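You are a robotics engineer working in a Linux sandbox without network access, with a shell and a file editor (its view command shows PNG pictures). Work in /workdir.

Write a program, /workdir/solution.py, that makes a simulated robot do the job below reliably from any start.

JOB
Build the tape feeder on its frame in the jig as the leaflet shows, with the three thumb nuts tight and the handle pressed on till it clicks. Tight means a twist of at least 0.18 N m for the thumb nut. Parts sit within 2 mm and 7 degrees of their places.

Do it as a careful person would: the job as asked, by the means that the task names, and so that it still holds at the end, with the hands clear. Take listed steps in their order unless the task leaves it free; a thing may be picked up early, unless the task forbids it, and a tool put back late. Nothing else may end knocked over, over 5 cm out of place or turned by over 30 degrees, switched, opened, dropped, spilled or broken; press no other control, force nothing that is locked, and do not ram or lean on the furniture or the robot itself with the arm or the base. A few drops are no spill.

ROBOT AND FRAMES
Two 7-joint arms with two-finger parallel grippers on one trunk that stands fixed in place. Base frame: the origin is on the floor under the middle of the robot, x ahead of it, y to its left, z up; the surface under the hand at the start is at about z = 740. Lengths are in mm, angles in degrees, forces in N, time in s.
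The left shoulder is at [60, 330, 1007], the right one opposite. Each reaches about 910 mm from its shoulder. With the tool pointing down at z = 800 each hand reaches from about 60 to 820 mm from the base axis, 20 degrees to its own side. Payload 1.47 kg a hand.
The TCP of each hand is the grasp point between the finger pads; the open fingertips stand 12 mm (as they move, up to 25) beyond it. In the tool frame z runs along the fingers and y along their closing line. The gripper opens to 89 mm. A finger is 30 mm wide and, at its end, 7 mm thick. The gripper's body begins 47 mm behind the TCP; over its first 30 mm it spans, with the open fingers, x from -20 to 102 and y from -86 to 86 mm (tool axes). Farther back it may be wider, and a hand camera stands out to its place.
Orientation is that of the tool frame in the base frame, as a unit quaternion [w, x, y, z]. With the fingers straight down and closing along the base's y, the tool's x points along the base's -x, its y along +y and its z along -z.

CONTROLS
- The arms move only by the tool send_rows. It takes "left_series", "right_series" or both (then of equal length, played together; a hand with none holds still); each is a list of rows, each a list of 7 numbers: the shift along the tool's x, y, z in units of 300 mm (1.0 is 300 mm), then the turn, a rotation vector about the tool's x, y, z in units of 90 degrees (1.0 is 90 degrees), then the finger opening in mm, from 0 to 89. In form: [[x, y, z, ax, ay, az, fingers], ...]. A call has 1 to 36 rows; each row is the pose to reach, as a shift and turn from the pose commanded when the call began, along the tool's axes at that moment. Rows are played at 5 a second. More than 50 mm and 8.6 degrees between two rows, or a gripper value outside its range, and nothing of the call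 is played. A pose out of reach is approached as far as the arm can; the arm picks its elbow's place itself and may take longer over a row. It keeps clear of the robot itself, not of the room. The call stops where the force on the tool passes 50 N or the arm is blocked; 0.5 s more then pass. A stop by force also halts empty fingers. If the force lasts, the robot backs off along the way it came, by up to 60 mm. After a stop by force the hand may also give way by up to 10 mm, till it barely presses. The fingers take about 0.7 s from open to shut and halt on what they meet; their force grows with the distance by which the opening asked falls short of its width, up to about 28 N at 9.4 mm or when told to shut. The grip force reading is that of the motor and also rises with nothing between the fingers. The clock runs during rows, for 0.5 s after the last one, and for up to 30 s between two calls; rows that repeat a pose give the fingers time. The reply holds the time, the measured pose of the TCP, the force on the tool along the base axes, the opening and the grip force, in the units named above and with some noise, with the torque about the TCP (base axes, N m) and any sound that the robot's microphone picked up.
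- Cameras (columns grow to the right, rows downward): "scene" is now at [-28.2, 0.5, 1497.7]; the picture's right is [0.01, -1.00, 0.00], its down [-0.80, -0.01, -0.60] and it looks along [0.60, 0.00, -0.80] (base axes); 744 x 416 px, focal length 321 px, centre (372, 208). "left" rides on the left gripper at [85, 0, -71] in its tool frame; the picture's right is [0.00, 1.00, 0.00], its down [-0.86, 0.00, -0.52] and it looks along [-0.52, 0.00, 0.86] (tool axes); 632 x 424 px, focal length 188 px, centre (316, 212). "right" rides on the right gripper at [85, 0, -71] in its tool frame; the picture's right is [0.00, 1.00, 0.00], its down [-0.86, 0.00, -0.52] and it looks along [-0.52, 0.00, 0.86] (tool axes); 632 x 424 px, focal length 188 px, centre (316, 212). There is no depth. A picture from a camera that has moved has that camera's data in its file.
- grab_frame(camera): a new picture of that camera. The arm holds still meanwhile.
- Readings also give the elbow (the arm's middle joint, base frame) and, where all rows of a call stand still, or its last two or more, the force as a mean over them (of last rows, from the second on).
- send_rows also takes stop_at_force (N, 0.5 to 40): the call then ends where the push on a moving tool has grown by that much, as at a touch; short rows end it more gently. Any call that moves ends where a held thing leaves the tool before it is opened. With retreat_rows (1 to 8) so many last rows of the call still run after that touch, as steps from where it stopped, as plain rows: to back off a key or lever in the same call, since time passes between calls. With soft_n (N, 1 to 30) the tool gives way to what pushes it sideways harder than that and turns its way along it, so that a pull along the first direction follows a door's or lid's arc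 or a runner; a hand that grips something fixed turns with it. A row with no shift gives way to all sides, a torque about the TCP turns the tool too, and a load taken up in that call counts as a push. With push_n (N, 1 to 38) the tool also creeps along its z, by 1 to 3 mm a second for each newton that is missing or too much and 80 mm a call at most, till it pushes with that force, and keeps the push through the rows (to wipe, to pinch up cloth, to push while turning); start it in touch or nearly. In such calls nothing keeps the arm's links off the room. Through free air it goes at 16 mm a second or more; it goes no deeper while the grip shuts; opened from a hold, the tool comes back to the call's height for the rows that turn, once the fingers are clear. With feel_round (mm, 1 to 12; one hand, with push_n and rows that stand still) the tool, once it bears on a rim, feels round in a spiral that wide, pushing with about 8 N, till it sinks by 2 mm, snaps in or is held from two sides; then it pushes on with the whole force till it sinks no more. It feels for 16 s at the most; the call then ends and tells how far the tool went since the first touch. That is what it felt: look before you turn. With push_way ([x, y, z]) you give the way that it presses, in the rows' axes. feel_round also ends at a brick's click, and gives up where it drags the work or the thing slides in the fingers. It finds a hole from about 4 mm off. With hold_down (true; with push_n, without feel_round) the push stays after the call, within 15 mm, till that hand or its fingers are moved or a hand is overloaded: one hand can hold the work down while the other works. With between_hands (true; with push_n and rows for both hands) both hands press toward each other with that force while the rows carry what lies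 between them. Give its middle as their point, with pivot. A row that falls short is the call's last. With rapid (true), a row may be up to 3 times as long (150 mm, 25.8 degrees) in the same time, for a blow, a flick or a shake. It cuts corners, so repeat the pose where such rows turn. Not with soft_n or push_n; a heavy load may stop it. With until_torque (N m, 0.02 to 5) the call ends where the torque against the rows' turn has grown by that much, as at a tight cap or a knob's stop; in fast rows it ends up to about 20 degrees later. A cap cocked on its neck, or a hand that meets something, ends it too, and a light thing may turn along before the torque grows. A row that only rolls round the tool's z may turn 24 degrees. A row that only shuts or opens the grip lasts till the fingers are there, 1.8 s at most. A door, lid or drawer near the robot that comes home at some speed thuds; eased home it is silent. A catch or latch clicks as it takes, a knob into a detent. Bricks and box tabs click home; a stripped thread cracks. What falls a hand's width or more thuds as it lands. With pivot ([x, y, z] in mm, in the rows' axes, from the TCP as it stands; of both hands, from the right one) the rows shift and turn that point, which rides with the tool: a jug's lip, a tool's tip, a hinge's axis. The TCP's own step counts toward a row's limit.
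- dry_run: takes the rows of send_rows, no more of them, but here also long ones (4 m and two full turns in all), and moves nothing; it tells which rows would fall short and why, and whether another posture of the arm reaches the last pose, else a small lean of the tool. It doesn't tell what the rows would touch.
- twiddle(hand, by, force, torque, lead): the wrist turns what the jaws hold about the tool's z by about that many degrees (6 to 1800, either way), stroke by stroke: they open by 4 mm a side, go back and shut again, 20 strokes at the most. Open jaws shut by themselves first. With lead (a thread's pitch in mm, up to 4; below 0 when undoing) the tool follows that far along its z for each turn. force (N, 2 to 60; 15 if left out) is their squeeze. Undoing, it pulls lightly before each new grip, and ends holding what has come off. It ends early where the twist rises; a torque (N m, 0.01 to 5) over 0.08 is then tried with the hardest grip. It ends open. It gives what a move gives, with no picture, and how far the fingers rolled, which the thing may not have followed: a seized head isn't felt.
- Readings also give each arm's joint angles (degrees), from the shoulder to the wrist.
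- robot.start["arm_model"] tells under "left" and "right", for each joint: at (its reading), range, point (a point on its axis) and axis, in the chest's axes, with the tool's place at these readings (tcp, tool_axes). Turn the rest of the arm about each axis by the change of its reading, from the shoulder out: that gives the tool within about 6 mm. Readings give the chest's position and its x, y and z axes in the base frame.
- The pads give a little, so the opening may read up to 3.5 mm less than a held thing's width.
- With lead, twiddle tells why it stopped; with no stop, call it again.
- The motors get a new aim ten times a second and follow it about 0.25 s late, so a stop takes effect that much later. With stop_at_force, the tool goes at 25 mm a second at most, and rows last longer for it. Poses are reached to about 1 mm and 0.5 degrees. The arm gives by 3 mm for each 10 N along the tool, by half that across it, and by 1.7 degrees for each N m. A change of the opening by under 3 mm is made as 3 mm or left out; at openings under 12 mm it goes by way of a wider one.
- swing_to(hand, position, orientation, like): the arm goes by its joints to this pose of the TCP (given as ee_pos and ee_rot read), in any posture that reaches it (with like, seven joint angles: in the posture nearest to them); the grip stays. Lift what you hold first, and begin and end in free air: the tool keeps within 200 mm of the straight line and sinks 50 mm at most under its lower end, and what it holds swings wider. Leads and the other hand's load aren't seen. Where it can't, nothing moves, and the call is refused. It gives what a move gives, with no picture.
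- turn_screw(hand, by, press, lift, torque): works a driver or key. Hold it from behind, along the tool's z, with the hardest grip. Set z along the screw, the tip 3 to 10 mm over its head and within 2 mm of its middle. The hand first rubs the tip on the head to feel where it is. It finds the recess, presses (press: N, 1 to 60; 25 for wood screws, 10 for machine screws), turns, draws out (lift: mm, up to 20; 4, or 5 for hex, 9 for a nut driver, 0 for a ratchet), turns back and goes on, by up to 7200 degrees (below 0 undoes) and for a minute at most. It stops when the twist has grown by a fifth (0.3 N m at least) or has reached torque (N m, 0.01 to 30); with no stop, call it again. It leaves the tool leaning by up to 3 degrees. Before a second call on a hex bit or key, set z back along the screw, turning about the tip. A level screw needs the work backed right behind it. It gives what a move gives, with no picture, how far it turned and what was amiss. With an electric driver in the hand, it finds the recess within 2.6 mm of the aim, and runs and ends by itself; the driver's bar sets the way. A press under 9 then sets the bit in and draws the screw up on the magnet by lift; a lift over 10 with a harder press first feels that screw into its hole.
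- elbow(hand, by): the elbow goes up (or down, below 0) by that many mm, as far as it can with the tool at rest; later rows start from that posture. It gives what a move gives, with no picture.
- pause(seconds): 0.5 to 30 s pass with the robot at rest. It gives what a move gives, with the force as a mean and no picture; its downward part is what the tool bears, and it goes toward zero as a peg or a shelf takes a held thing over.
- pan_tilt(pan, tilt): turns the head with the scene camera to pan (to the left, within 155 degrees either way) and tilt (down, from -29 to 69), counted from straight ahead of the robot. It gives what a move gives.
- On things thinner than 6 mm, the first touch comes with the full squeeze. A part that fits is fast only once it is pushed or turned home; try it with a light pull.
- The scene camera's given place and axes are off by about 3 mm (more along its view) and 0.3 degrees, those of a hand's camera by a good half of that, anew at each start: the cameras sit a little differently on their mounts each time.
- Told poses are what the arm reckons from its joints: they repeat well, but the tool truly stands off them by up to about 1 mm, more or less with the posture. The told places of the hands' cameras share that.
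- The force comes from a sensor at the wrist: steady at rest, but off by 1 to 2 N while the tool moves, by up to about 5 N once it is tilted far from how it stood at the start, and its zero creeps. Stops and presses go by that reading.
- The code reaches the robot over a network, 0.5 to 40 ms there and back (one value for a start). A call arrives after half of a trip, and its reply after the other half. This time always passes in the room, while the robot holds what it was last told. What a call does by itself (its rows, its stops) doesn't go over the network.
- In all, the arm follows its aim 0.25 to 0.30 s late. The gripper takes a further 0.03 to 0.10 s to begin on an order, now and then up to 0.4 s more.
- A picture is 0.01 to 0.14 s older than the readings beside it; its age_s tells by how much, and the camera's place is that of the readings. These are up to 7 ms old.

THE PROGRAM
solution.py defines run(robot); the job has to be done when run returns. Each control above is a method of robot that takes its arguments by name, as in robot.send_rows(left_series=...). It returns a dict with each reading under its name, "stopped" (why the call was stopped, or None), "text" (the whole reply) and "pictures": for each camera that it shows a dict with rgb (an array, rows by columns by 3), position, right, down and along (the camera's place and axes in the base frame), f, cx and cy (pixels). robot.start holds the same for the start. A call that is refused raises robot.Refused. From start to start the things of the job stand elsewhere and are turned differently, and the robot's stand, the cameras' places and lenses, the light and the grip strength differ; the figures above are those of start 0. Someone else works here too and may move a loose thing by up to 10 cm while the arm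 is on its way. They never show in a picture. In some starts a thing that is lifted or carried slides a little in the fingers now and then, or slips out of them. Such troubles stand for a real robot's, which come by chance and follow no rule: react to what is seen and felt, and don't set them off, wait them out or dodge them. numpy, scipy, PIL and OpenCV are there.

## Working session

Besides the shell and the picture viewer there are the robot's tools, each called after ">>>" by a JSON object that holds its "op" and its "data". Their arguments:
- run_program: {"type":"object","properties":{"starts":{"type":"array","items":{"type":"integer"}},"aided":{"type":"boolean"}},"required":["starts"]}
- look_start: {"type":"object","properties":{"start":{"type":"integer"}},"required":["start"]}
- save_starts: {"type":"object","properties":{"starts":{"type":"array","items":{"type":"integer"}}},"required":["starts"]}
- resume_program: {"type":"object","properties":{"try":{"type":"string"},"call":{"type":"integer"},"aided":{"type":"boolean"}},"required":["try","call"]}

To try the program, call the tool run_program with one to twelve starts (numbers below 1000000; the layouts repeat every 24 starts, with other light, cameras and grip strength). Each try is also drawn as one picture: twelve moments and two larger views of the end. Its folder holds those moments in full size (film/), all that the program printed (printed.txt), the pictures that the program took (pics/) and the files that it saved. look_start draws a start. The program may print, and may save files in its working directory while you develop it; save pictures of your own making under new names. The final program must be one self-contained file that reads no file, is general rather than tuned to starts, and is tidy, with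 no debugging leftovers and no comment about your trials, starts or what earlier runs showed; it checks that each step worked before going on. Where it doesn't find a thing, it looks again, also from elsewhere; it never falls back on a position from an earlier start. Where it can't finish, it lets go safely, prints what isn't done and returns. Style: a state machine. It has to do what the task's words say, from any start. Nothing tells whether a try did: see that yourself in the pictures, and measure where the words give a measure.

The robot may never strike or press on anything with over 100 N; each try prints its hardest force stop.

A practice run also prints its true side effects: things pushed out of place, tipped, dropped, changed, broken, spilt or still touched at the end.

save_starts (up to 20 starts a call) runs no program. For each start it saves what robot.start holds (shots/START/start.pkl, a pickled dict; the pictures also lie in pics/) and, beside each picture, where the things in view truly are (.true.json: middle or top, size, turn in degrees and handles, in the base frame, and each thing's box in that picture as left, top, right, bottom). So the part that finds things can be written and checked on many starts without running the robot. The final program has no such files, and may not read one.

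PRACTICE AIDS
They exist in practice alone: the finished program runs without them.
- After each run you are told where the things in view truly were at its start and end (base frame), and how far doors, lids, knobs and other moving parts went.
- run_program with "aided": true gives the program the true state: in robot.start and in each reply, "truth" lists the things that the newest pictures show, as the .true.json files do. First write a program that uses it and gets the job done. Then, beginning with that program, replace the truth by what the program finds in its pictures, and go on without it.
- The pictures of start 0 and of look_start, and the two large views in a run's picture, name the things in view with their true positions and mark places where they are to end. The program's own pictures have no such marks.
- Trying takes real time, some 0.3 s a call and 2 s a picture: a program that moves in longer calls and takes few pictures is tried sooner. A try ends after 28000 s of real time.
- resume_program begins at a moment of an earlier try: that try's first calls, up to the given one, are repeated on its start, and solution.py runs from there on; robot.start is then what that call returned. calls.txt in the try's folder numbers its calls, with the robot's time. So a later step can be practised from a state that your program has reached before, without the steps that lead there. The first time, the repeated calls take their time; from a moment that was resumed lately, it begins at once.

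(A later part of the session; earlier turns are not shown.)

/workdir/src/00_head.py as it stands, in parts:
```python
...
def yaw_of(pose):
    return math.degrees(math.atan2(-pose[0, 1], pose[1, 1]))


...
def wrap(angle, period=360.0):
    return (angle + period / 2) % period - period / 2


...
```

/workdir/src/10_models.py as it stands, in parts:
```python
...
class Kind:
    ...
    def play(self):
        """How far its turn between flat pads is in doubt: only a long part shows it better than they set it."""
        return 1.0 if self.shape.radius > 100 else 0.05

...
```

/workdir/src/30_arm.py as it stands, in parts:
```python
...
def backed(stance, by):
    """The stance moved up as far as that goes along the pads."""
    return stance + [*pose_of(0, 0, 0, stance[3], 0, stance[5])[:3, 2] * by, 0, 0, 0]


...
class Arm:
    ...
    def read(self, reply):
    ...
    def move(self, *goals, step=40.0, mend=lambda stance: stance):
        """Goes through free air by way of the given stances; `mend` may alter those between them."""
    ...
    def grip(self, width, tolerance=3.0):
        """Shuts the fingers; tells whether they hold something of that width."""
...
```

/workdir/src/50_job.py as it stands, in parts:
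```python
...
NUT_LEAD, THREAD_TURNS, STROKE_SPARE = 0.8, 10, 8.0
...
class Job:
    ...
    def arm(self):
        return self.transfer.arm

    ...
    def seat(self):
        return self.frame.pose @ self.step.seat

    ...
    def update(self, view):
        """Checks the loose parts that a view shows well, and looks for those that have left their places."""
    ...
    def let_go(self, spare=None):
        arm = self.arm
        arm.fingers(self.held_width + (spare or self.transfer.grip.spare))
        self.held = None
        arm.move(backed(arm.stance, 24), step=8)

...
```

```bash
cd /workdir && sed -n 300,600p src/50_job.py; cat dev/hook.py; cat mk.sh
```

```text
        parts = [thing for thing in self.loose if thing.kind is self.step.kind]
        if not parts:
            return State.SURVEY
        self.choose(parts)
        return State.INSPECT

    def choose(self, parts):
        """Plans the transfer of one of the parts: to its seat, or else to a place from where that works."""
        def liking(stance):
            """The camera is to see the frame, not the bench beyond its ends."""
            return max(0, abs(apply(inverse(self.frame.pose) @ pose_of(*stance), [-60, 0, 0])[0]) - 130) / 30

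        direct = partial(plan_transfer, tilts=(0,) if self.step.kind is NUT else TILTS, liking=liking)
        rescue = partial(plan_rescue, random=self.random)
        self.part, self.spot = parts[0], parts[0].pose[:2, 3]
        planners = [rescue] if self.part.fallen else [direct, plan_relay, rescue]
        if self.setbacks >= SETBACKS_PER_PLACE and not self.on_pins(self.part.pose):
            planners.reverse()
        for planner in planners:
            options = [(planner(self.arms, part, self.seat, self.obstacles(part)), part) for part in parts]
            options = [option for option in options if option[0]]
            if options:
                self.transfer, self.part = min(options, key=lambda option: option[0].cost)
                self.spot = self.part.pose[:2, 3]
                return
        raise Setback(f"there is no way to take the {self.step.kind.name}")

    def inspect(self):
        """Looks at the part from just over it, and from higher up if it has gone."""
        arm, kind, expected = self.arm, self.step.kind, self.part.pose
        arm.opening = FULL_OPEN
        for height in (62, 160):
            self.travel(arm, arm.within_reach(raised(self.transfer.pick, height)))
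            self.update(arm.look(self.screens))
            near = [thing for thing in self.loose if thing.kind is kind and apart(thing.pose, expected) < 25]
            if near and height < 100:
                self.choose(near)
                return State.GRASP
            if not self.missing(kind):
                print(f"the {kind.name} has been moved")
                return State.PLAN
        return State.SEEK

    def grasp(self):
        arm, transfer, part = self.arm, self.transfer, self.part
        arm.opening = min(transfer.grip.width + transfer.spare, FULL_OPEN)
        self.travel(arm, backed(transfer.pick, 28))
        if arm.touch(transfer.pick, 6, 3.5):
            if not part.fallen or arm.stance[2] > transfer.pick[2] + 2:
                raise Setback(f"the fingers met something on the way to the {part.kind.name}")
            arm.move(backed(arm.stance, 1.5))
        level = pose_of(*part.pose[:3, 3])
        if refine(Body(part.shape, part.pose), [arm.look()], (1.5, 1.5, 0.01, 0.01, 0.01, 2), level) \
                < 0.7 * part.kind.least:
            raise Setback(f"the {part.kind.name} is not between the fingers")
        if not arm.grip(transfer.grip.width, 3 if self.on_pins(transfer.goal) else 8):
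            raise Setback(f"the fingers missed the {part.kind.name}")
        part.pose = level @ pose_of(0, 0, 0, wrap(yaw_of(arm.pose) - transfer.pick[3])) @ inverse(level) @ transfer.start
        part.score = refine(part, [arm.look()], (2, 2, 0.01, 0.01, 0.01, part.kind.play), level)
        self.loose.remove(part)
        self.held = self.gripped = inverse(arm.pose) @ part.pose
        self.held_width = arm.width
        return State.INSERT if self.on_pins(part.pose) else State.CARRY

    def carry(self):
        caught = self.arm.lower(-12, 12, 4)
        self.check_hold()
        if caught:
            self.held = None
            raise Setback(f"the {self.part.kind.name} is caught")
        self.spot = None
        self.bring(self.transfer.drop)
        self.check_hold()
        return State.ALIGN if self.on_pins(self.transfer.goal) else State.SET_DOWN

    def set_down(self):
        """Stands the part on the bench, and has another look at it."""
        arm, drop = self.arm, self.transfer.drop
        arm.move(raised(drop, 45), raised(drop, 15), step=15)
        arm.lower(24, 3, 1.2)
        self.let_go()
        arm.move(raised(arm.stance, 40) * [1, 1, 1, 1, 0, 0], step=10)
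        self.spot, self.setbacks = self.transfer.goal[:2, 3], 0
        return State.SEEK

    # ---- fitting a part

    def track(self, view):
        """Finds how the part now sits between the fingers."""
        arm, part = self.arm, self.part
        start = arm.pose @ self.gripped
        axes = pose_of(*apply(arm.pose, [0, 0, -18]), yaw_of(arm.pose))
        trials = []
        for sunk in (0, 3, 6, 9):
            part.pose = pose_of(0, 0, -sunk) @ start
            score = refine(part, [view], (0.3, 0.4, 3, 0.2, 1.5 if part.kind.period else 0.3, part.kind.play), axes)
            trials.append((score - 0.01 * sunk, part.pose))
        part.score, part.pose = max(trials, key=lambda trial: trial[0])
        self.held = inverse(arm.pose) @ part.pose

    def stance_for(self, goal):
        """The stance that puts the held part at `goal`, or at a turn of it that is all one."""
        turn = yaw_of(inverse(goal) @ self.arm.pose @ self.held)
        period = self.part.kind.period
        turn = period * round(turn / period) if period else turn
        return self.arm.stance_of(goal @ pose_of(0, 0, 0, turn) @ inverse(self.held))

    def seat_in(self, view, part):
        """The seat's pose as this view shows it, with the part in the way."""
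        frame = Thing(FRAME, self.arm.frame)
        screens = [thing for thing in (*self.fitted, part) if not thing.clear]
        refine(frame, [view], (1, 1, 0.6, 0.15, 0.15, 0.3), self.seat, screens)
        return frame.pose @ self.step.seat

    def align(self):
        """Brings the part just over its pins, by two looks at both."""
        arm, entry = self.arm, self.step.entry
        for height in (entry + 8, entry + 4):
            view = arm.look()
            self.track(view)
            arm.move(raised(self.stance_for(self.seat_in(view, self.part)), height), step=10)
            self.check_hold()
        return State.INSERT

    def insert(self):
        """Lowers the part over its pins, giving way to what pushes it aside."""
        arm, kind = self.arm, self.step.kind
        force, pace, enough = INSERTIONS.get(kind, PLAIN_INSERTION)
        arm.heard, rest = "", arm.force
        for attempt in range(5):
            touched = arm.lower(max(0, self.over_seat(arm.aim @ self.held)) + 1.5, force + attempt, pace)
            self.check_hold()
            push = arm.force - rest
            if touched and self.over_seat(arm.pose @ self.held) > enough:
                self.track(arm.look())
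            if not touched or self.over_seat(arm.pose @ self.held) <= enough:
                break
            if attempt == 1:
                arm.feel_round(3, 8)
                if apart(arm.pose @ self.held, self.seat) > 4:
                    raise Setback(f"the {kind.name} has slid off its pins")
            else:
                arm.move(arm.stance + [*(0.15 * push[:2]), 0.5, 0, 0, 0])
        else:
            if self.over_seat(arm.pose @ self.held) < self.step.entry - 4:
                self.held = None
            raise Setback(f"the {kind.name} does not go down on its seat")
        if kind is NUT:
            return State.SCREW
        self.let_go()
        return State.PRESS if kind is HANDLE else State.CHECK

    def free_sweep(self, stance):
        """The yaws, to either side of a stance's, between which open fingers can roll untouched."""
        hand, ends = hand_shape(NUT.grips[0].width, STROKE_SPARE), []
        for way in (5, -5):
            trials = (stance + [0, 0, 0, turn, 0, 0] for turn in range(way, 18 * way, way))
            free = itertools.takewhile(lambda trial: self.arm.wrist_turn(trial) < 135 and clearance(
                Body(hand, pose_of(*trial)), self.obstacles()) > 2, trials)
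            ends.append([stance, *free][-1][3])
        return ends

    def stroke(self, hub, first, last, step, torque):
        """Takes a new grip on the nut and turns it clockwise; tells whether it resisted with that torque."""
        arm, width = self.arm, NUT.grips[0].width
        offset = np.zeros(3) if self.held is None else self.held[:3, 3] * [1, 1, 0]

        def roll(to, level, lead, step):
            start = arm.stance[3]
            yaws = np.linspace(start, to, 1 + math.ceil(abs(to - start) / step))
            return [np.r_[apply(pose_of(*hub[:2], level + lead * (yaw - start) / 360, yaw), -offset), yaw, 0, 0]
                    for yaw in yaws]

        if self.held is None:
            arm.opening = width + STROKE_SPARE
            rows = roll(first, hub[2], 0, 22)
        else:
            rows = roll(first, arm.stance[2], 0, 22)
        self.held = None
        if arm.play(rows):
            raise Setback(f"the hand was stopped at the nut: {arm.stop}")
        if not arm.grip(width):
            raise Setback("the fingers missed the thumb nut")
        arm.play(roll(last, arm.stance[2], NUT_LEAD, step), until_torque=torque)
        return "torque grew" in arm.stop

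    def screw(self):
        """Runs the nut down stroke by stroke, tightens it, and proves that it is tight."""
        arm, grip = self.arm, NUT.grips[0]
        level = self.seat[2, 3] + grip.depth + 2 + finger_reach(grip.width)
        hub = np.r_[(arm.pose @ self.held)[:2, 3], level, arm.stance[3], 0, 0]
        first, last = self.free_sweep(hub)
        near = max(last, first - 60)
        for _ in range(math.ceil(THREAD_TURNS * 360 / max(first - last, 45))):
            if self.stroke(hub, first, last, 22, SEATING_TORQUE):
                self.stroke(hub, first, near, 4, TIGHTENING_TORQUE)
                if self.stroke(hub, first, near, 4, PROVING_TORQUE):
                    self.fastened = True
                    self.let_go(STROKE_SPARE)
                    return State.CHECK
        raise Setback("the thumb nut does not get tight")

    def press(self):
        """Presses on the handle with shut fingers, harder each time, till it clicks."""
        arm = self.arm
        arm.fingers(0)
        above = arm.stance
        top = self.seat[2, 3] + HANDLE.shape.box[1][2] + finger_reach(0)
        for force in PRESS_FORCES:
            arm.lower(arm.stance[2] - top + 26, force, 1.2)
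            self.fastened = self.fastened or "snap" in arm.heard
            if self.fastened:
                break
        arm.move(above, step=8)
        if not self.fastened:
            raise Setback("the handle did not click")
        return State.CHECK

    def check(self):
        """Makes sure, by a look, that the part is down on its seat."""
        arm, kind = self.arm, self.step.kind
        arm.move(raised(arm.stance, 26))
        arm.fingers(FULL_OPEN)
        view = arm.look()
        seat = self.seat_in(view, Thing(kind, self.seat))
        part, screens = Thing(kind, seat), [thing for thing in self.fitted if not thing.clear]
        part.score = refine(part, [view], (0.3, 0.3, 3, 1, 1, 2), screens=screens)
        if part.score < 0.75 * kind.least or not kind.alike(seat, part.pose, 3, 6):
            raise Setback(f"the {kind.name} is not seen on its seat")
        return self.accept()

    def accept(self):
        print(f"{self.step.kind.name} fitted")
        self.fitted.append(Thing(self.step.kind, self.seat))
        self.todo.pop(0)
        self.part = self.spot = None
        self.attempts, self.setbacks, self.fastened = 0, 0, False
        return State.PLAN

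    # ---- setbacks and the end

    def recover(self):
        """Tries again with a part that is still held, every other time by way of the bench; else seeks it."""
        self.setbacks += 1
        if any(arm.frame is None for arm in self.arms):
            return State.ORIENT
        arm = max(self.arms, key=lambda arm: np.linalg.norm(arm.stance - arm.home))
        arm.unlock_elbow()
        arm.lift_elbow()
        if self.part is None:
            return State.PLAN
        if self.held is not None and arm.width > self.held_width - 3:
            if self.setbacks % 2 == 0:
                self.transfer = replace(self.transfer, drop=self.transfer.pick, goal=self.transfer.start)
            return State.CARRY
        self.held = None
        if self.spot is None:
            self.spot = arm.lately
        if arm.opening == 0:
            arm.fingers(arm.width + 6)
        self.go(arm, raised(arm.stance, max(0, TRAVEL_Z - arm.stance[2])))
        return State.SEEK

    def leave(self):
        """Lays down what is still held, and takes both hands clear."""
        if self.held is not None:
            with suppress(Setback):
                self.bring(self.transfer.pick)
            self.arm.lower(80, 4, 2.2)
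            self.let_go()
        for arm in self.arms:
            if arm.opening == 0:
                arm.fingers(arm.width + 6)
            arm.unlock_elbow()
            self.go(arm, arm.home)
        return State.END


def run(robot):
    Job(robot).run()


# ======== development only
import pickle, traceback
_LOG=[]; _OUT=open('trace.txt','w')
def _t(*a): print(*a,file=_OUT,flush=True)
def _f(v,n=1): return '['+' '.join(f'{x:.{n}f}' for x in np.ravel(v))+']'
def _six(p): return _f(np.r_[p[:3,3],Rotation.from_matrix(p[:3,:3]).as_rotvec(degrees=True)],2)
class _Robot:
    def __init__(s,r): s.r=r; s.start=r.start; s.Refused=r.Refused; s.n=0; s.job=None; s.time=0; s.truth=None
    def __getattr__(s,name):
        def call(**kw):
            rep=getattr(s.r,name)(**kw); s.n+=1; s.time=rep.get('time_s',s.time)
            if name=='grab_frame':
                a=[a for a in s.job.arms if a.side==kw['camera']]
                _LOG.append((s.state,kw['camera'],a[0].pose if a else None,a[0].width if a else None,rep['pictures'][kw['camera']],dict(n=s.n,step=len(LEAFLET)-len(s.job.todo),held=s.job.held,mount=a[0].mount if a else None,frame=s.job.frame.pose if s.job.frame else None,truth=rep.get('truth'),spot=s.job.spot,loose=[(t.kind.name,t.pose) for t in s.job.loose if t is not s.job.part])))
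                s.truth=rep.get('truth')
                _t(f'  {s.n} pic {len(_LOG)-1} {kw["camera"]}')
            else:
                side=kw.get('hand') or ('left' if 'left_series' in kw else 'right')
                o={k:v for k,v in kw.items() if 'series' not in k}; rows=kw.get(side+'_series',[])
                known=[k for k in rep if not k.startswith(('left_','right_','left j','right j','stopped','stopped in')) and k not in('stopped','text','time_s','truth','pictures','chest position','chest axes','head pan, tilt')]
                if name=='twiddle': _t('   TEXT',[l[:400] for l in rep['text'].split('\n') if not l.startswith(('left_','right_','chest','head','time','left j','right j'))])
                if side+'_ee_pos' in rep: _t(f'  {s.n} t{s.time:.0f} {name if name!="send_rows" else len(rows)} {side[0]} {o or ""} p{_f(rep[side+"_ee_pos"])} F{_f(rep[side+"_force"])} T{_f(rep[side+"_wrist_torque"],2)} w{rep[side+"_gripper_width"]}/{rep[side+"_grip_force"]} j7 {rep[side+"_joint angles"][6]}/{rep[side+"_joint angles"][2]:.0f}',('TOUCH' if 'changed by as much' in (rep['stopped'] or '') else 'TORQUE' if 'torque grew' in (rep['stopped'] or '') else (rep['stopped'] or '')[:260]),name!='elbow' and {k:rep[k] for k in known} or '')
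            return rep
        return call
_LAST=[None,0]; _refine=refine; _locate=Hunt.run; _JOB=[]
def refine(body,*a,**k):
    r=_refine(body,*a,**k); _LAST[:]=body,r; return r
def locate(self,*a,**k):
    T=_locate(self,*a,**k); kind=self.kind
    _t('  located',' ; '.join(f'{_f(apply(t.pose,(t.shape.box[0]+t.shape.box[1])/2),0)} lean{lean_of(t.pose):.0f} s{t.score:.2f}' for t in T[:2]),_f(T[0].parts,2))
    tr=getattr(_JOB[0].robot,'truth',None)
    if tr:
        tr=[t for t in (tr['things'] if isinstance(tr,dict) else tr) if kind.name in t['name']]
        if tr: t=min(tr,key=lambda t:np.linalg.norm(np.array(t['centre'][:2])-T[0].pose[:2,3])); _t('  TRUE',_f(t['centre'],0),t.get('tilt'))
    return T
Hunt.run=locate
def _wrap(name):
    f=getattr(Job,name)
    def g(self,*a,**k):
        if name.upper() in State.__members__:
            self.robot.state=name; _t(name.upper(),self.step.kind.name if self.todo else '')
        before=self.held
        try: r=f(self,*a,**k)
        except Setback as e:
            if name.upper() in State.__members__: _t('  !! SETBACK',str(e)[:110],f'(last fit {_LAST[1]:.2f} z{_LAST[0].pose[2,3]:.1f})')
            raise
        if name=='choose': t=self.transfer; _t('  plan',t.arm.side,f'cost {t.cost:.1f} w{t.grip.width}',_f(t.pick),_f(t.drop),'part',_f(self.part.pose[:2,3]),f'{yaw_of(self.part.pose):.1f} score {self.part.score:.2f}')
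        if name=='survey': _t('  found',[(t.kind.name[:5],*map(round,t.pose[:2,3]),round(float(t.score),2)) for t in self.loose])
        if name=='find_frame': _t('  mount',_six(a[0].mount),'frame',_six(self.frame.pose))
        if name=='grasp': _t('  held',_six(self.held),f'score {self.part.score:.2f} moved',_six(inverse(self.transfer.start)@self.part.pose))
        if name=='track': _t('  track',_f(self.held[:3,3]-self.gripped[:3,3],1),_f(twist_of(self.held@inverse(self.gripped))[3:],1),f'score {self.part.score:.2f}')
        if name=='seat_in': _t('  seat',_six(inverse(self.seat)@r))
        if name=='free_sweep': _t('  sweep',_f(r))
        if name=='stance_for': _t('  goal',_f(r,2))
        if name=='check': _t('  checked',_six(inverse(self.fitted[-1].pose)@_LAST[0].pose),f'score {_LAST[1]:.2f}')
        return r
    setattr(Job,name,g)
for _n in [s.name.lower() for s in State if s is not State.END]+['choose','find_frame','track','seat_in','stance_for','free_sweep']: _wrap(_n)
def run(robot):
    r=_Robot(robot); job=r.job=Job(r); _JOB.append(job)
    try:
        if 'PREPARE' in globals(): PREPARE(job)
        job.run()
    except Exception: _t(traceback.format_exc()); raise
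    finally:
        pickle.dump(_LOG,open('log.pkl','wb')); K=[l for l in _LOG if l[0]=='seek' or l[1]=='scene']
        for i in range(0,len(K),45): pickle.dump(K[i:i+45],open(f'seek{i//45}.pkl','wb'))
cat src/[0-8]*.py dev/hook.py "$@" > solution.py && python -c "import ast;ast.parse(open('solution.py').read())"
```

```bash
cd /workdir && ls dev pics | head -100; python dev/sm.py 033 | cut -c1-220; python -m pyflakes --version 2>&1 | head -1; awk 'length>120{print FILENAME": "FNR": "length}' src/*.py
```

```text
dev:
base.py
cal.pkl
drop.py
e1.py
e2.py
e3.py
e4.py
e5.py
e6.py
ed.py
fit.py
frame0.pkl
frame1.pkl
g1.py
g2.py
g3.py
g4.py
g5.py
geo.py
hook.py
lib.py
mkcal.py
pv.py
sk.py
skip.py
sm.py
t1.py
t10.py
t11.py
t12.py
t13.py
t14.py
t15.py
t16.py
t17.py
t18.py
t19.py
t2.py
t20.py
t21.py
t22.py
t23.py
t24.py
t25.py
t26.py
t3.py
t4.py
t5.py
t6.py
t7.py
t8.py
t9.py
tr.py
under.py
v.py

pics:
033_start110 t894 done 
  stepper drive: [690 329 750] lean2 s1.89 w27.5 0>0
  handle: [719 -151 753] lean1 s1.89 w22.1 0>0
033_start134 t894 done 
  stepper drive: [690 330 750] lean1 s1.72 w27.5 0>0
  handle: [719 -151 752] lean0 s1.82 w22.1 0>0
033_start94 t858 done 
  side cover: [720 60 748] lean0 s1.49 w60.0 0>0
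033_start95 t829 done 
  control card: [750 180 745] lean1 s2.23 w14.0 0>0
033_start96 t814 done 
  stepper drive: #120 CARRY! left arm 4  [665 504 750] lean2 s1.77 w27.5 0>0
033_start97 t1002 done 
  side cover: [721 241 748] lean0 s1.15 w14.1 0>0
  thumb nut: [749 -150 746] lean1 s1.73 w25.6 0>0 [749 -149 746] lean0 s1.78 w25.6 0>0
  handle: [750 -180 752] lean0 s1.98 w22.1 0>0
python3.13: No module named pyflakes
src/10_models.py: 95: 123
src/25_fallen.py: 101: 121
src/50_job.py: 357: 121
```

```bash
cd /workdir && grep -ho "'heard': [^}]*" runs/0[23]*/trace.txt | sed 's/[0-9.]\+/N/g' | sort | uniq -c | sort -rn | head -20; grep -h TORQUE runs/033_start97/trace.txt | cut -c1-200
```

```text
     26 'heard': 'snap'
      5 'heard': 'thud'
      1 'heard': 'snap', 'stops so far': 'N, the hardest at N N'
  354 t565 9 l {'until_torque': 0.12} p[593.7 109.3 807.7] F[0.7 0.2 0.3] T[0.02 0.01 -0.13] w25.6/27.7 j7 -25.8/17 TORQUE 
  357 t572 16 l {'until_torque': 0.3} p[593.7 109.4 807.7] F[0.5 -0.7 0.1] T[0.05 0.03 -0.19] w25.6/27.5 j7 59.6/-1 TORQUE 
  360 t575 16 l {'until_torque': 0.22} p[594.2 110.0 807.6] F[0.8 0.3 -0.1] T[-0.02 -0.15 -0.25] w25.6/28.1 j7 88.4/-7 TORQUE 
  453 t722 6 r {'until_torque': 0.12} p[657.6 -69.8 807.4] F[0.0 0.1 0.3] T[0.02 0.07 -0.10] w25.6/27.6 j7 84.5/0 TORQUE 
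  456 t729 16 r {'until_torque': 0.3} p[658.5 -70.4 807.5] F[-0.3 0.5 0.5] T[-0.06 0.05 -0.22] w25.6/27.6 j7 40.1/8 TORQUE 
  459 t732 16 r {'until_torque': 0.22} p[658.3 -70.2 807.5] F[-0.4 -0.2 0.5] T[-0.13 -0.04 -0.17] w25.6/27.7 j7 10.5/14 TORQUE 
  558 t910 9 r {'until_torque': 0.12} p[627.3 -174.1 806.9] F[0.3 -0.3 0.5] T[0.26 -0.15 -0.04] w25.6/27.8 j7 39.3/-4 TORQUE 
  561 t916 16 r {'until_torque': 0.3} p[626.6 -173.5 807.5] F[0.9 -0.3 0.2] T[0.11 0.12 -0.20] w25.9/27.6 j7 -59.4/16 TORQUE 
  564 t919 16 r {'until_torque': 0.22} p[627.0 -174.7 807.8] F[-1.4 -2.1 1.1] T[0.12 -0.06 -0.05] w25.6/27.4 j7 -74.3/19 TORQUE 
```

```bash
cd /workdir && sed -n '555,570p' runs/033_start97/calls.txt | cut -c1-160; grep -n -A22 "^  555 " runs/033_start97/trace.txt | cut -c1-170
```

```text
555 903.7 s send_rows
556 906.3 s send_rows
557 907.4 s send_rows
558 909.6 s send_rows
559 911.8 s send_rows
560 912.8 s send_rows
561 915.6 s send_rows
562 916.6 s send_rows
563 917.6 s send_rows
564 918.7 s send_rows
565 920.1 s send_rows
566 921.7 s send_rows
567 922.8 s send_rows
568 924.4 s send_rows
569 924.4 s grab_frame
570 929.2 s send_rows
843:  555 t904 9 r {'until_torque': 0.12} p[626.9 -174.6 807.3] F[-1.5 -2.2 1.4] T[0.01 -0.06 0.00] w25.9/27.8 j7 79.1/-13  
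844-  556 t906 9 r  p[627.1 -174.3 807.2] F[-0.9 -0.4 0.4] T[0.05 -0.12 0.01] w33.9/0.0 j7 -75.7/19  
845-  557 t907 1 r  p[626.9 -173.6 807.2] F[-0.7 -0.2 0.5] T[0.07 -0.07 0.03] w25.9/27.1 j7 -75.8/19  
846-  558 t910 9 r {'until_torque': 0.12} p[627.3 -174.1 806.9] F[0.3 -0.3 0.5] T[0.26 -0.15 -0.04] w25.6/27.8 j7 39.3/-4 TORQUE 
847-  559 t912 7 r  p[626.9 -173.6 807.5] F[-0.2 -0.8 0.5] T[0.11 -0.01 0.02] w33.6/0.0 j7 -75.3/19  
848-  560 t913 1 r  p[626.8 -173.5 807.5] F[-2.0 -1.1 2.1] T[0.02 0.06 0.07] w25.9/28.0 j7 -75.2/19  
849-  561 t916 16 r {'until_torque': 0.3} p[626.6 -173.5 807.5] F[0.9 -0.3 0.2] T[0.11 0.12 -0.20] w25.9/27.6 j7 -59.4/16 TORQUE 
850-  562 t917 2 r  p[626.8 -173.6 807.7] F[-0.4 -0.4 0.3] T[0.06 -0.05 0.01] w33.6/0.1 j7 -75.6/19  
851-  563 t918 1 r  p[626.7 -173.7 807.7] F[-1.9 -1.2 1.6] T[0.04 -0.09 0.06] w25.9/27.6 j7 -75.6/19  
852-  564 t919 16 r {'until_torque': 0.22} p[627.0 -174.7 807.8] F[-1.4 -2.1 1.1] T[0.12 -0.06 -0.05] w25.6/27.4 j7 -74.3/19 TORQUE 
853-  565 t920 3 r  p[626.9 -174.0 807.9] F[-0.1 -0.4 0.6] T[0.06 -0.01 0.01] w33.6/0.1 j7 -74.3/19  
854-  566 t922 5 r  p[626.5 -173.9 831.5] F[0.0 -0.2 0.5] T[0.02 0.02 0.01] w33.6/0.0 j7 -74.8/20  
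855-CHECK thumb nut
856-  567 t923 2 r  p[626.8 -174.2 857.8] F[-0.2 -0.5 0.2] T[0.07 -0.02 0.01] w33.6/0.1 j7 -75.5/20  
857-  568 t924 3 r  p[626.7 -175.0 858.0] F[-0.2 -0.5 0.2] T[0.06 -0.02 0.01] w89.0/0.1 j7 -75.6/20  
858-  569 pic 121 right
859-  seat [-0.13 -0.41 -0.19 0.03 0.16 0.03]
860-  checked [-0.16 -0.26 -0.22 0.09 0.29 0.21] score 0.95
861-PLAN handle
862-  plan right cost 4.8 w38.0 [715.0 -67.6 774.8 156.3 20.0 0.0] [751.5 -180.6 774.8 156.3 20.0 0.0] part [713.5 -66.9] 66.3 score 0.99
863-INSPECT handle
864-  570 t929 19 r  p[714.5 -67.0 837.3] F[-0.2 -0.3 0.4] T[0.05 -0.01 0.03] w89.0/0.1 j7 55.3/-14  
865-  571 pic 122 right
```

```bash
cd /workdir && cat > dev/e7.py <<'EOF'
import numpy as np
def run(robot):
    def yaw():
        r=robot.grab_frame(camera='right'); tr=r['truth']; tr=tr['things'] if isinstance(tr,dict) else tr
        n=[t for t in tr if 'nut' in t['name']]
        t=min(n,key=lambda t:abs(t['centre'][1]+174)); return {k:v for k,v in t.items() if k in('centre','turn','yaw','turn_deg','turned')} or t
    def row(a,w): return [0,0,0,0,0,a/90,w]
    r=robot.pause(seconds=1); z0=r['right_wrist_torque'][2]; print('zero',r['right_wrist_torque'],yaw())
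    robot.send_rows(right_series=[row(0,0)]*3)
    r=robot.pause(seconds=1); print('shut',r['right_wrist_torque'],r['right_gripper_width'],r['right_grip_force'])
    for i in range(16):
        robot.send_rows(right_series=[row(0.5,0)]*2)
        r=robot.pause(seconds=0.6)
        print(i,round(r['right_wrist_torque'][2]-z0,3),r['right_joint angles'][6],r.get('heard'),yaw())
        if abs(r['right_wrist_torque'][2]-z0)>0.42: break
EOF
cp solution.py /tmp/sol_hook.py && cp dev/e7.py solution.py
```

```text
(no output)
```

>>> {"op": "resume_program", "data": {"try": "033_start97", "call": 565, "aided": true}}

```text
start 97: the program ran to its end; ended at 983 s after 52 calls; force stops 0; side effects: none; picture: runs/034_start97/film.png
truly, at the start (base frame, mm): white gear middle [480.0, 196.0, 751.0], turned -111.0 degrees; yellow gear middle [751.0, 309.0, 747.0], turned -25.0 degrees; sprocket wheel middle [777.0, 184.0, 745.0], turned -163.0 degrees; stepper drive middle [645.0, 233.0, 751.0], turned -84.0 degrees; feeder control card middle [646.0, 313.0, 746.0], turned -174.0 degrees; guide roller middle [807.0, 339.0, 750.0], turned -27.0 degrees; guide roller middle [584.0, 170.0, 750.0], turned -8.0 degrees; peel wheel middle [783.0, -394.0, 749.0], turned -95.0 degrees; pinch wheel middle [660.0, -366.0, 749.0], turned 46.0 degrees; latch lever middle [687.0, -519.0, 749.0], turned -143.0 degrees; feeder side cover middle [813.0, -39.0, 748.0], turned 92.0 degrees; thumb nut middle [707.0, 11.0, 747.0], turned -163.0 degrees; thumb nut middle [507.0, -166.0, 747.0], turned -25.0 degrees; thumb nut middle [395.0, -331.0, 747.0], turned 57.0 degrees; feeder handle middle [713.0, -68.0, 753.0], turned 66.0 degrees; feeder frame middle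 [626.0, -52.0, 766.0], turned -90.0 degrees
truly, at the end (base frame, mm): white gear middle [611.0, 41.0, 762.0], turned -110.0 degrees; yellow gear middle [616.0, 71.0, 764.0], turned -57.0 degrees; sprocket wheel middle [641.0, 91.0, 768.0], turned -159.0 degrees; stepper drive middle [611.0, 14.0, 763.0], turned -90.0 degrees; feeder control card middle [609.0, -59.0, 763.0], turned -90.0 degrees; guide roller middle [655.0, -22.0, 762.0], turned -30.0 degrees; guide roller middle [653.0, 30.0, 762.0], turned -14.0 degrees; peel wheel middle [651.0, -118.0, 761.0], turned -74.0 degrees; pinch wheel middle [651.0, -148.0, 761.0], turned 45.0 degrees; latch lever middle [601.0, -166.0, 761.0], turned -89.0 degrees; feeder side cover middle [625.0, -31.0, 782.0], turned -90.0 degrees; thumb nut middle [707.0, 11.0, 747.0], turned -163.0 degrees; thumb nut middle [594.0, 110.0, 784.0], turned -35.0 degrees; thumb nut middle [658.0, -70.0, 784.0], turned 49.0 degrees; feeder handle middle [713.0, -68.0, 753.0], turned 66.0 degrees; feeder frame middle [626.0, -52.0, 766.0], turned -90.0 degrees
zero [0.07, -0.01, 0.03] {'centre': [658.0, -70.0, 784.0], 'yaw': 49.0}
shut [0.04, -0.03, 0.01] 0.0 22.6
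0 -0.02 -0.6 None {'centre': [658.0, -70.0, 784.0], 'yaw': 49.0}
1 -0.01 -0.1 None {'centre': [658.0, -70.0, 784.0], 'yaw': 49.0}
2 -0.01 0.4 None {'centre': [658.0, -70.0, 784.0], 'yaw': 49.0}
3 -0.01 0.9 None {'centre': [658.0, -70.0, 784.0], 'yaw': 49.0}
4 -0.02 1.4 None {'centre': [658.0, -70.0, 784.0], 'yaw': 49.0}
5 -0.01 1.4 None {'centre': [658.0, -70.0, 784.0], 'yaw': 49.0}
6 -0.01 1.9 None {'centre': [658.0, -70.0, 784.0], 'yaw': 49.0}
7 -0.01 2.4 None {'centre': [658.0, -70.0, 784.0], 'yaw': 49.0}
8 -0.01 2.8 None {'centre': [658.0, -70.0, 784.0], 'yaw': 49.0}
9 -0.01 3.3 None {'centre': [658.0, -70.0, 784.0], 'yaw': 49.0}
10 -0.01 3.8 None {'centre': [658.0, -70.0, 784.0], 'yaw': 49.0}
11 -0.01 4.3 None {'centre': [658.0, -70.0, 784.0], 'yaw': 49.0}
12 -0.01 4.7 None {'centre': [658.0, -70.0, 784.0], 'yaw': 49.0}
13 -0.01 5.2 None {'centre': [658.0, -70.0, 784.0], 'yaw': 49.0}
14 -0.01 5.7 None {'centre': [658.0, -70.0, 784.0], 'yaw': 49.0}
15 -0.02 6.2 None {'centre': [658.0, -70.0, 784.0], 'yaw': 49.0}
```

```bash
cd /workdir && cat > dev/torque.py <<'EOF'
_screw=Job.screw
def _screw2(self):
    r=_screw(self); arm=self.arm
    arm.move(backed(arm.stance,-24),step=8)
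    z0=self.robot.pause(seconds=1)[arm.side+'_wrist_torque'][2]
    arm.grip(25.6); out=[]; y0=yaw_of(arm.pose); s=arm.stance.copy()
    for i in range(14):
        s=s-[0,0,0,0.6,0,0]; arm.play([s]*2)
        rep=self.robot.pause(seconds=0.6); arm.read(rep)
        out.append(f"{wrap(yaw_of(arm.pose)-y0):.1f}:{z0-rep[arm.side+'_wrist_torque'][2]:.2f}")
    print('TORQUE CURVE',' '.join(out),arm.heard)
    self.let_go(STROKE_SPARE)
    return r
Job.screw=_screw2
EOF
sh mk.sh dev/torque.py
```

```text
(no output)
```

>>> {"op": "run_program", "data": {"starts": [98,99,100]}}

```text
start 98: the program ran to its end; ended at 997 s after 672 calls; force stops 0; side effects: none; picture: runs/035_start98/film.png
truly, at the start (base frame, mm): white gear middle [713.0, 261.0, 751.0], turned -75.0 degrees; yellow gear middle [443.0, 154.0, 747.0], turned 123.0 degrees; sprocket wheel middle [650.0, 374.0, 745.0], turned -163.0 degrees; stepper drive middle [460.0, 7.0, 751.0], turned -145.0 degrees; feeder control card middle [609.0, 142.0, 746.0], turned 33.0 degrees; guide roller middle [445.0, 240.0, 750.0], turned 86.0 degrees; guide roller middle [750.0, 174.0, 750.0], turned 165.0 degrees; peel wheel middle [883.0, -391.0, 749.0], turned 19.0 degrees; pinch wheel middle [374.0, -387.0, 749.0], turned 69.0 degrees; latch lever middle [562.0, -391.0, 749.0], turned 72.0 degrees; feeder side cover middle [739.0, -82.0, 748.0], turned -85.0 degrees; thumb nut middle [792.0, -372.0, 747.0], turned 176.0 degrees; thumb nut middle [369.0, -453.0, 747.0], turned 49.0 degrees; thumb nut middle [697.0, -379.0, 747.0], turned -132.0 degrees; feeder handle middle [723.0, -281.0, 753.0], turned 127.0 degrees; feeder frame middle [576.0, -102.0, 766.0], turned -90.0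 degrees
truly, at the end (base frame, mm): white gear middle [562.0, -9.0, 762.0], turned -76.0 degrees; yellow gear middle [567.0, 21.0, 764.0], turned 119.0 degrees; sprocket wheel middle [592.0, 41.0, 768.0], turned -164.0 degrees; stepper drive middle [562.0, -36.0, 763.0], turned -90.0 degrees; feeder control card middle [560.0, -108.0, 763.0], turned -90.0 degrees; guide roller middle [603.0, -21.0, 762.0], turned 85.0 degrees; guide roller middle [605.0, -73.0, 762.0], turned 163.0 degrees; peel wheel middle [602.0, -168.0, 761.0], turned 22.0 degrees; pinch wheel middle [601.0, -198.0, 761.0], turned 80.0 degrees; latch lever middle [551.0, -216.0, 761.0], turned -90.0 degrees; feeder side cover middle [576.0, -81.0, 782.0], turned -90.0 degrees; thumb nut middle [577.0, -224.0, 784.0], turned 169.0 degrees; thumb nut middle [544.0, 60.0, 784.0], turned 35.0 degrees; thumb nut middle [608.0, -120.0, 784.0], turned -152.0 degrees; feeder handle middle [601.0, -257.0, 765.0], turned -90.0 degrees
white gear fitted
yellow gear fitted
sprocket wheel fitted
stepper drive fitted
control card fitted
guide roller fitted
guide roller fitted
latch lever fitted
pinch wheel fitted
peel wheel fitted
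side cover fitted
TORQUE CURVE -0.3:-0.12 -0.8:-0.15 -1.6:-0.13 -1.9:-0.12 -2.7:-0.12 -3.1:-0.19 -4.1:-0.17 -4.4:-0.08 -5.2:-0.15 -5.6:-0.09 -6.4:-0.16 -6.8:-0.09 -7.6:-0.12 -7.9:-0.11 
thumb nut fitted
TORQUE CURVE -0.3:0.03 -1.3:-0.15 -1.6:-0.16 -2.4:-0.25 -2.8:-0.02 -3.6:-0.18 -3.8:-0.06 -4.6:-0.12 -5.2:-0.15 -5.7:-0.17 -6.5:0.03 -6.9:-0.16 -7.8:-0.14 -8.2:-0.10 
thumb nut fitted
TORQUE CURVE -0.4:-0.22 -0.6:-0.13 -1.4:-0.15 -1.9:-0.17 -2.6:-0.10 -3.0:-0.23 -3.8:-0.20 -4.6:-0.04 -4.8:-0.16 -5.6:-0.14 -6.4:-0.15 -6.7:-0.07 -7.4:-0.14 -8.0:-0.18 
thumb nut fitted
handle fitted
done

start 99: the program ran to its end; ended at 995 s after 667 calls; force stops 0; side effects: none; picture: runs/035_start99/film.png
truly, at the start (base frame, mm): white gear middle [672.0, 128.0, 751.0], turned -36.0 degrees; yellow gear middle [755.0, 186.0, 747.0], turned -43.0 degrees; sprocket wheel middle [381.0, 220.0, 745.0], turned 22.0 degrees; stepper drive middle [724.0, 385.0, 751.0], turned 45.0 degrees; feeder control card middle [582.0, 241.0, 746.0], turned -179.0 degrees; guide roller middle [437.0, 90.0, 750.0], turned 82.0 degrees; guide roller middle [522.0, 149.0, 750.0], turned 33.0 degrees; peel wheel middle [383.0, -233.0, 749.0], turned 34.0 degrees; pinch wheel middle [491.0, -96.0, 749.0], turned 24.0 degrees; latch lever middle [623.0, -511.0, 749.0], turned 74.0 degrees; feeder side cover middle [734.0, -88.0, 748.0], turned -92.0 degrees; thumb nut middle [775.0, -348.0, 747.0], turned -75.0 degrees; thumb nut middle [599.0, -370.0, 747.0], turned 82.0 degrees; thumb nut middle [353.0, -368.0, 747.0], turned 172.0 degrees; feeder handle middle [425.0, -474.0, 753.0], turned 21.0 degrees; feeder frame middle [576.0, -102.0, 766.0], turned -90.0 degrees
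truly, at the end (base frame, mm): white gear middle [561.0, -9.0, 762.0], turned -38.0 degrees; yellow gear middle [566.0, 21.0, 764.0], turned -53.0 degrees; sprocket wheel middle [590.0, 42.0, 768.0], turned 23.0 degrees; stepper drive middle [561.0, -36.0, 763.0], turned -90.0 degrees; feeder control card middle [559.0, -109.0, 763.0], turned -89.0 degrees; guide roller middle [605.0, -72.0, 762.0], turned 81.0 degrees; guide roller middle [603.0, -20.0, 762.0], turned 36.0 degrees; peel wheel middle [601.0, -168.0, 761.0], turned 57.0 degrees; pinch wheel middle [601.0, -198.0, 761.0], turned 57.0 degrees; latch lever middle [551.0, -216.0, 761.0], turned -90.0 degrees; feeder side cover middle [576.0, -81.0, 782.0], turned -90.0 degrees; thumb nut middle [577.0, -224.0, 784.0], turned -95.0 degrees; thumb nut middle [544.0, 59.0, 784.0], turned 66.0 degrees; thumb nut middle [608.0, -120.0, 784.0], turned 148.0 degrees; feeder handle middle [602.0, -257.0, 765.0], turned 90.0 degrees
white gear fitted
yellow gear fitted
sprocket wheel fitted
GRASP: the stepper drive is not between the fingers
stepper drive fitted
control card fitted
guide roller fitted
guide roller fitted
latch lever fitted
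pinch wheel fitted
peel wheel fitted
side cover fitted
TORQUE CURVE -0.4:-0.05 -0.8:-0.08 -1.6:0.06 -2.0:-0.14 -2.8:-0.01 -3.2:-0.13 -3.9:-0.18 -4.5:-0.01 -5.1:-0.09 -5.8:-0.02 -6.2:-0.16 -7.1:-0.09 -7.6:-0.06 -8.2:-0.16 
thumb nut fitted
TORQUE CURVE -0.5:-0.01 -0.9:-0.09 -1.8:-0.04 -2.2:0.03 -2.5:-0.24 -3.4:-0.09 -3.8:0.03 -4.7:-0.12 -5.1:-0.02 -5.8:-0.10 -6.2:-0.20 -7.2:0.02 -7.5:0.01 -8.1:-0.20 
thumb nut fitted
TORQUE CURVE -0.2:-0.15 -0.6:-0.17 -1.5:-0.10 -1.8:-0.06 -2.5:-0.08 -3.0:-0.20 -3.7:-0.07 -4.1:-0.16 -4.9:-0.14 -5.4:-0.17 -6.1:-0.19 -6.4:-0.22 -7.2:-0.08 -8.0:-0.06 
thumb nut fitted
handle fitted
done

start 100: the program ran to its end; ended at 920 s after 641 calls; force stops 0; side effects: none; picture: runs/035_start100/film.png
truly, at the start (base frame, mm): white gear middle [625.0, 248.0, 751.0], turned -149.0 degrees; yellow gear middle [397.0, 415.0, 747.0], turned 165.0 degrees; sprocket wheel middle [535.0, 219.0, 745.0], turned -177.0 degrees; stepper drive middle [743.0, 162.0, 751.0], turned -49.0 degrees; feeder control card middle [398.0, 279.0, 746.0], turned -5.0 degrees; guide roller middle [593.0, 404.0, 750.0], turned 13.0 degrees; guide roller middle [690.0, 406.0, 750.0], turned -27.0 degrees; peel wheel middle [635.0, -321.0, 749.0], turned 128.0 degrees; pinch wheel middle [756.0, -315.0, 749.0], turned -99.0 degrees; latch lever middle [709.0, -487.0, 749.0], turned 52.0 degrees; feeder side cover middle [761.0, -70.0, 748.0], turned -83.0 degrees; thumb nut middle [414.0, -12.0, 747.0], turned 159.0 degrees; thumb nut middle [415.0, -247.0, 747.0], turned -163.0 degrees; thumb nut middle [547.0, -306.0, 747.0], turned -159.0 degrees; feeder handle middle [631.0, -397.0, 753.0], turned -177.0 degrees; feeder frame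 middle [576.0, -2.0, 766.0], turned -90.0 degrees
truly, at the end (base frame, mm): white gear middle [561.0, 92.0, 762.0], turned -154.0 degrees; yellow gear middle [566.0, 121.0, 764.0], turned 114.0 degrees; sprocket wheel middle [591.0, 142.0, 768.0], turned -103.0 degrees; stepper drive middle [561.0, 64.0, 763.0], turned -90.0 degrees; feeder control card middle [559.0, -8.0, 763.0], turned -90.0 degrees; guide roller middle [603.0, 80.0, 762.0], turned 11.0 degrees; guide roller middle [605.0, 28.0, 762.0], turned -28.0 degrees; peel wheel middle [602.0, -68.0, 761.0], turned 167.0 degrees; pinch wheel middle [602.0, -98.0, 761.0], turned -92.0 degrees; latch lever middle [552.0, -115.0, 761.0], turned -90.0 degrees; feeder side cover middle [576.0, 19.0, 782.0], turned -90.0 degrees; thumb nut middle [544.0, 160.0, 784.0], turned 146.0 degrees; thumb nut middle [608.0, -20.0, 784.0], turned 179.0 degrees; thumb nut middle [577.0, -124.0, 784.0], turned 173.0 degrees; feeder handle middle [601.0, -157.0, 765.0], turned -90.0 degrees
white gear fitted
yellow gear fitted
sprocket wheel fitted
stepper drive fitted
control card fitted
guide roller fitted
guide roller fitted
latch lever fitted
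pinch wheel fitted
peel wheel fitted
side cover fitted
TORQUE CURVE -0.3:-0.11 -1.0:-0.08 -1.4:-0.13 -2.1:-0.12 -2.7:-0.11 -3.6:-0.13 -4.0:-0.11 -4.8:-0.13 -5.1:-0.09 -5.9:-0.11 -6.3:-0.12 -7.1:-0.08 -7.4:-0.04 -8.3:-0.16 
thumb nut fitted
TORQUE CURVE -0.3:-0.02 -0.8:-0.03 -1.7:-0.13 -2.1:-0.17 -2.9:-0.20 -3.2:-0.10 -4.0:-0.09 -4.4:-0.23 -5.3:-0.07 -5.8:-0.04 -6.6:-0.01 -6.8:-0.22 -7.6:-0.15 -7.9:-0.04 
thumb nut fitted
GRASP: the thumb nut is not between the fingers
TORQUE CURVE -0.4:-0.10 -0.7:-0.09 -1.5:-0.09 -1.9:-0.09 -2.7:-0.12 -3.1:-0.11 -3.9:-0.11 -4.3:-0.12 -5.1:-0.13 -5.4:-0.15 -6.3:-0.11 -6.6:-0.11 -7.5:-0.08 -7.8:-0.12 
thumb nut fitted
handle fitted
done
```

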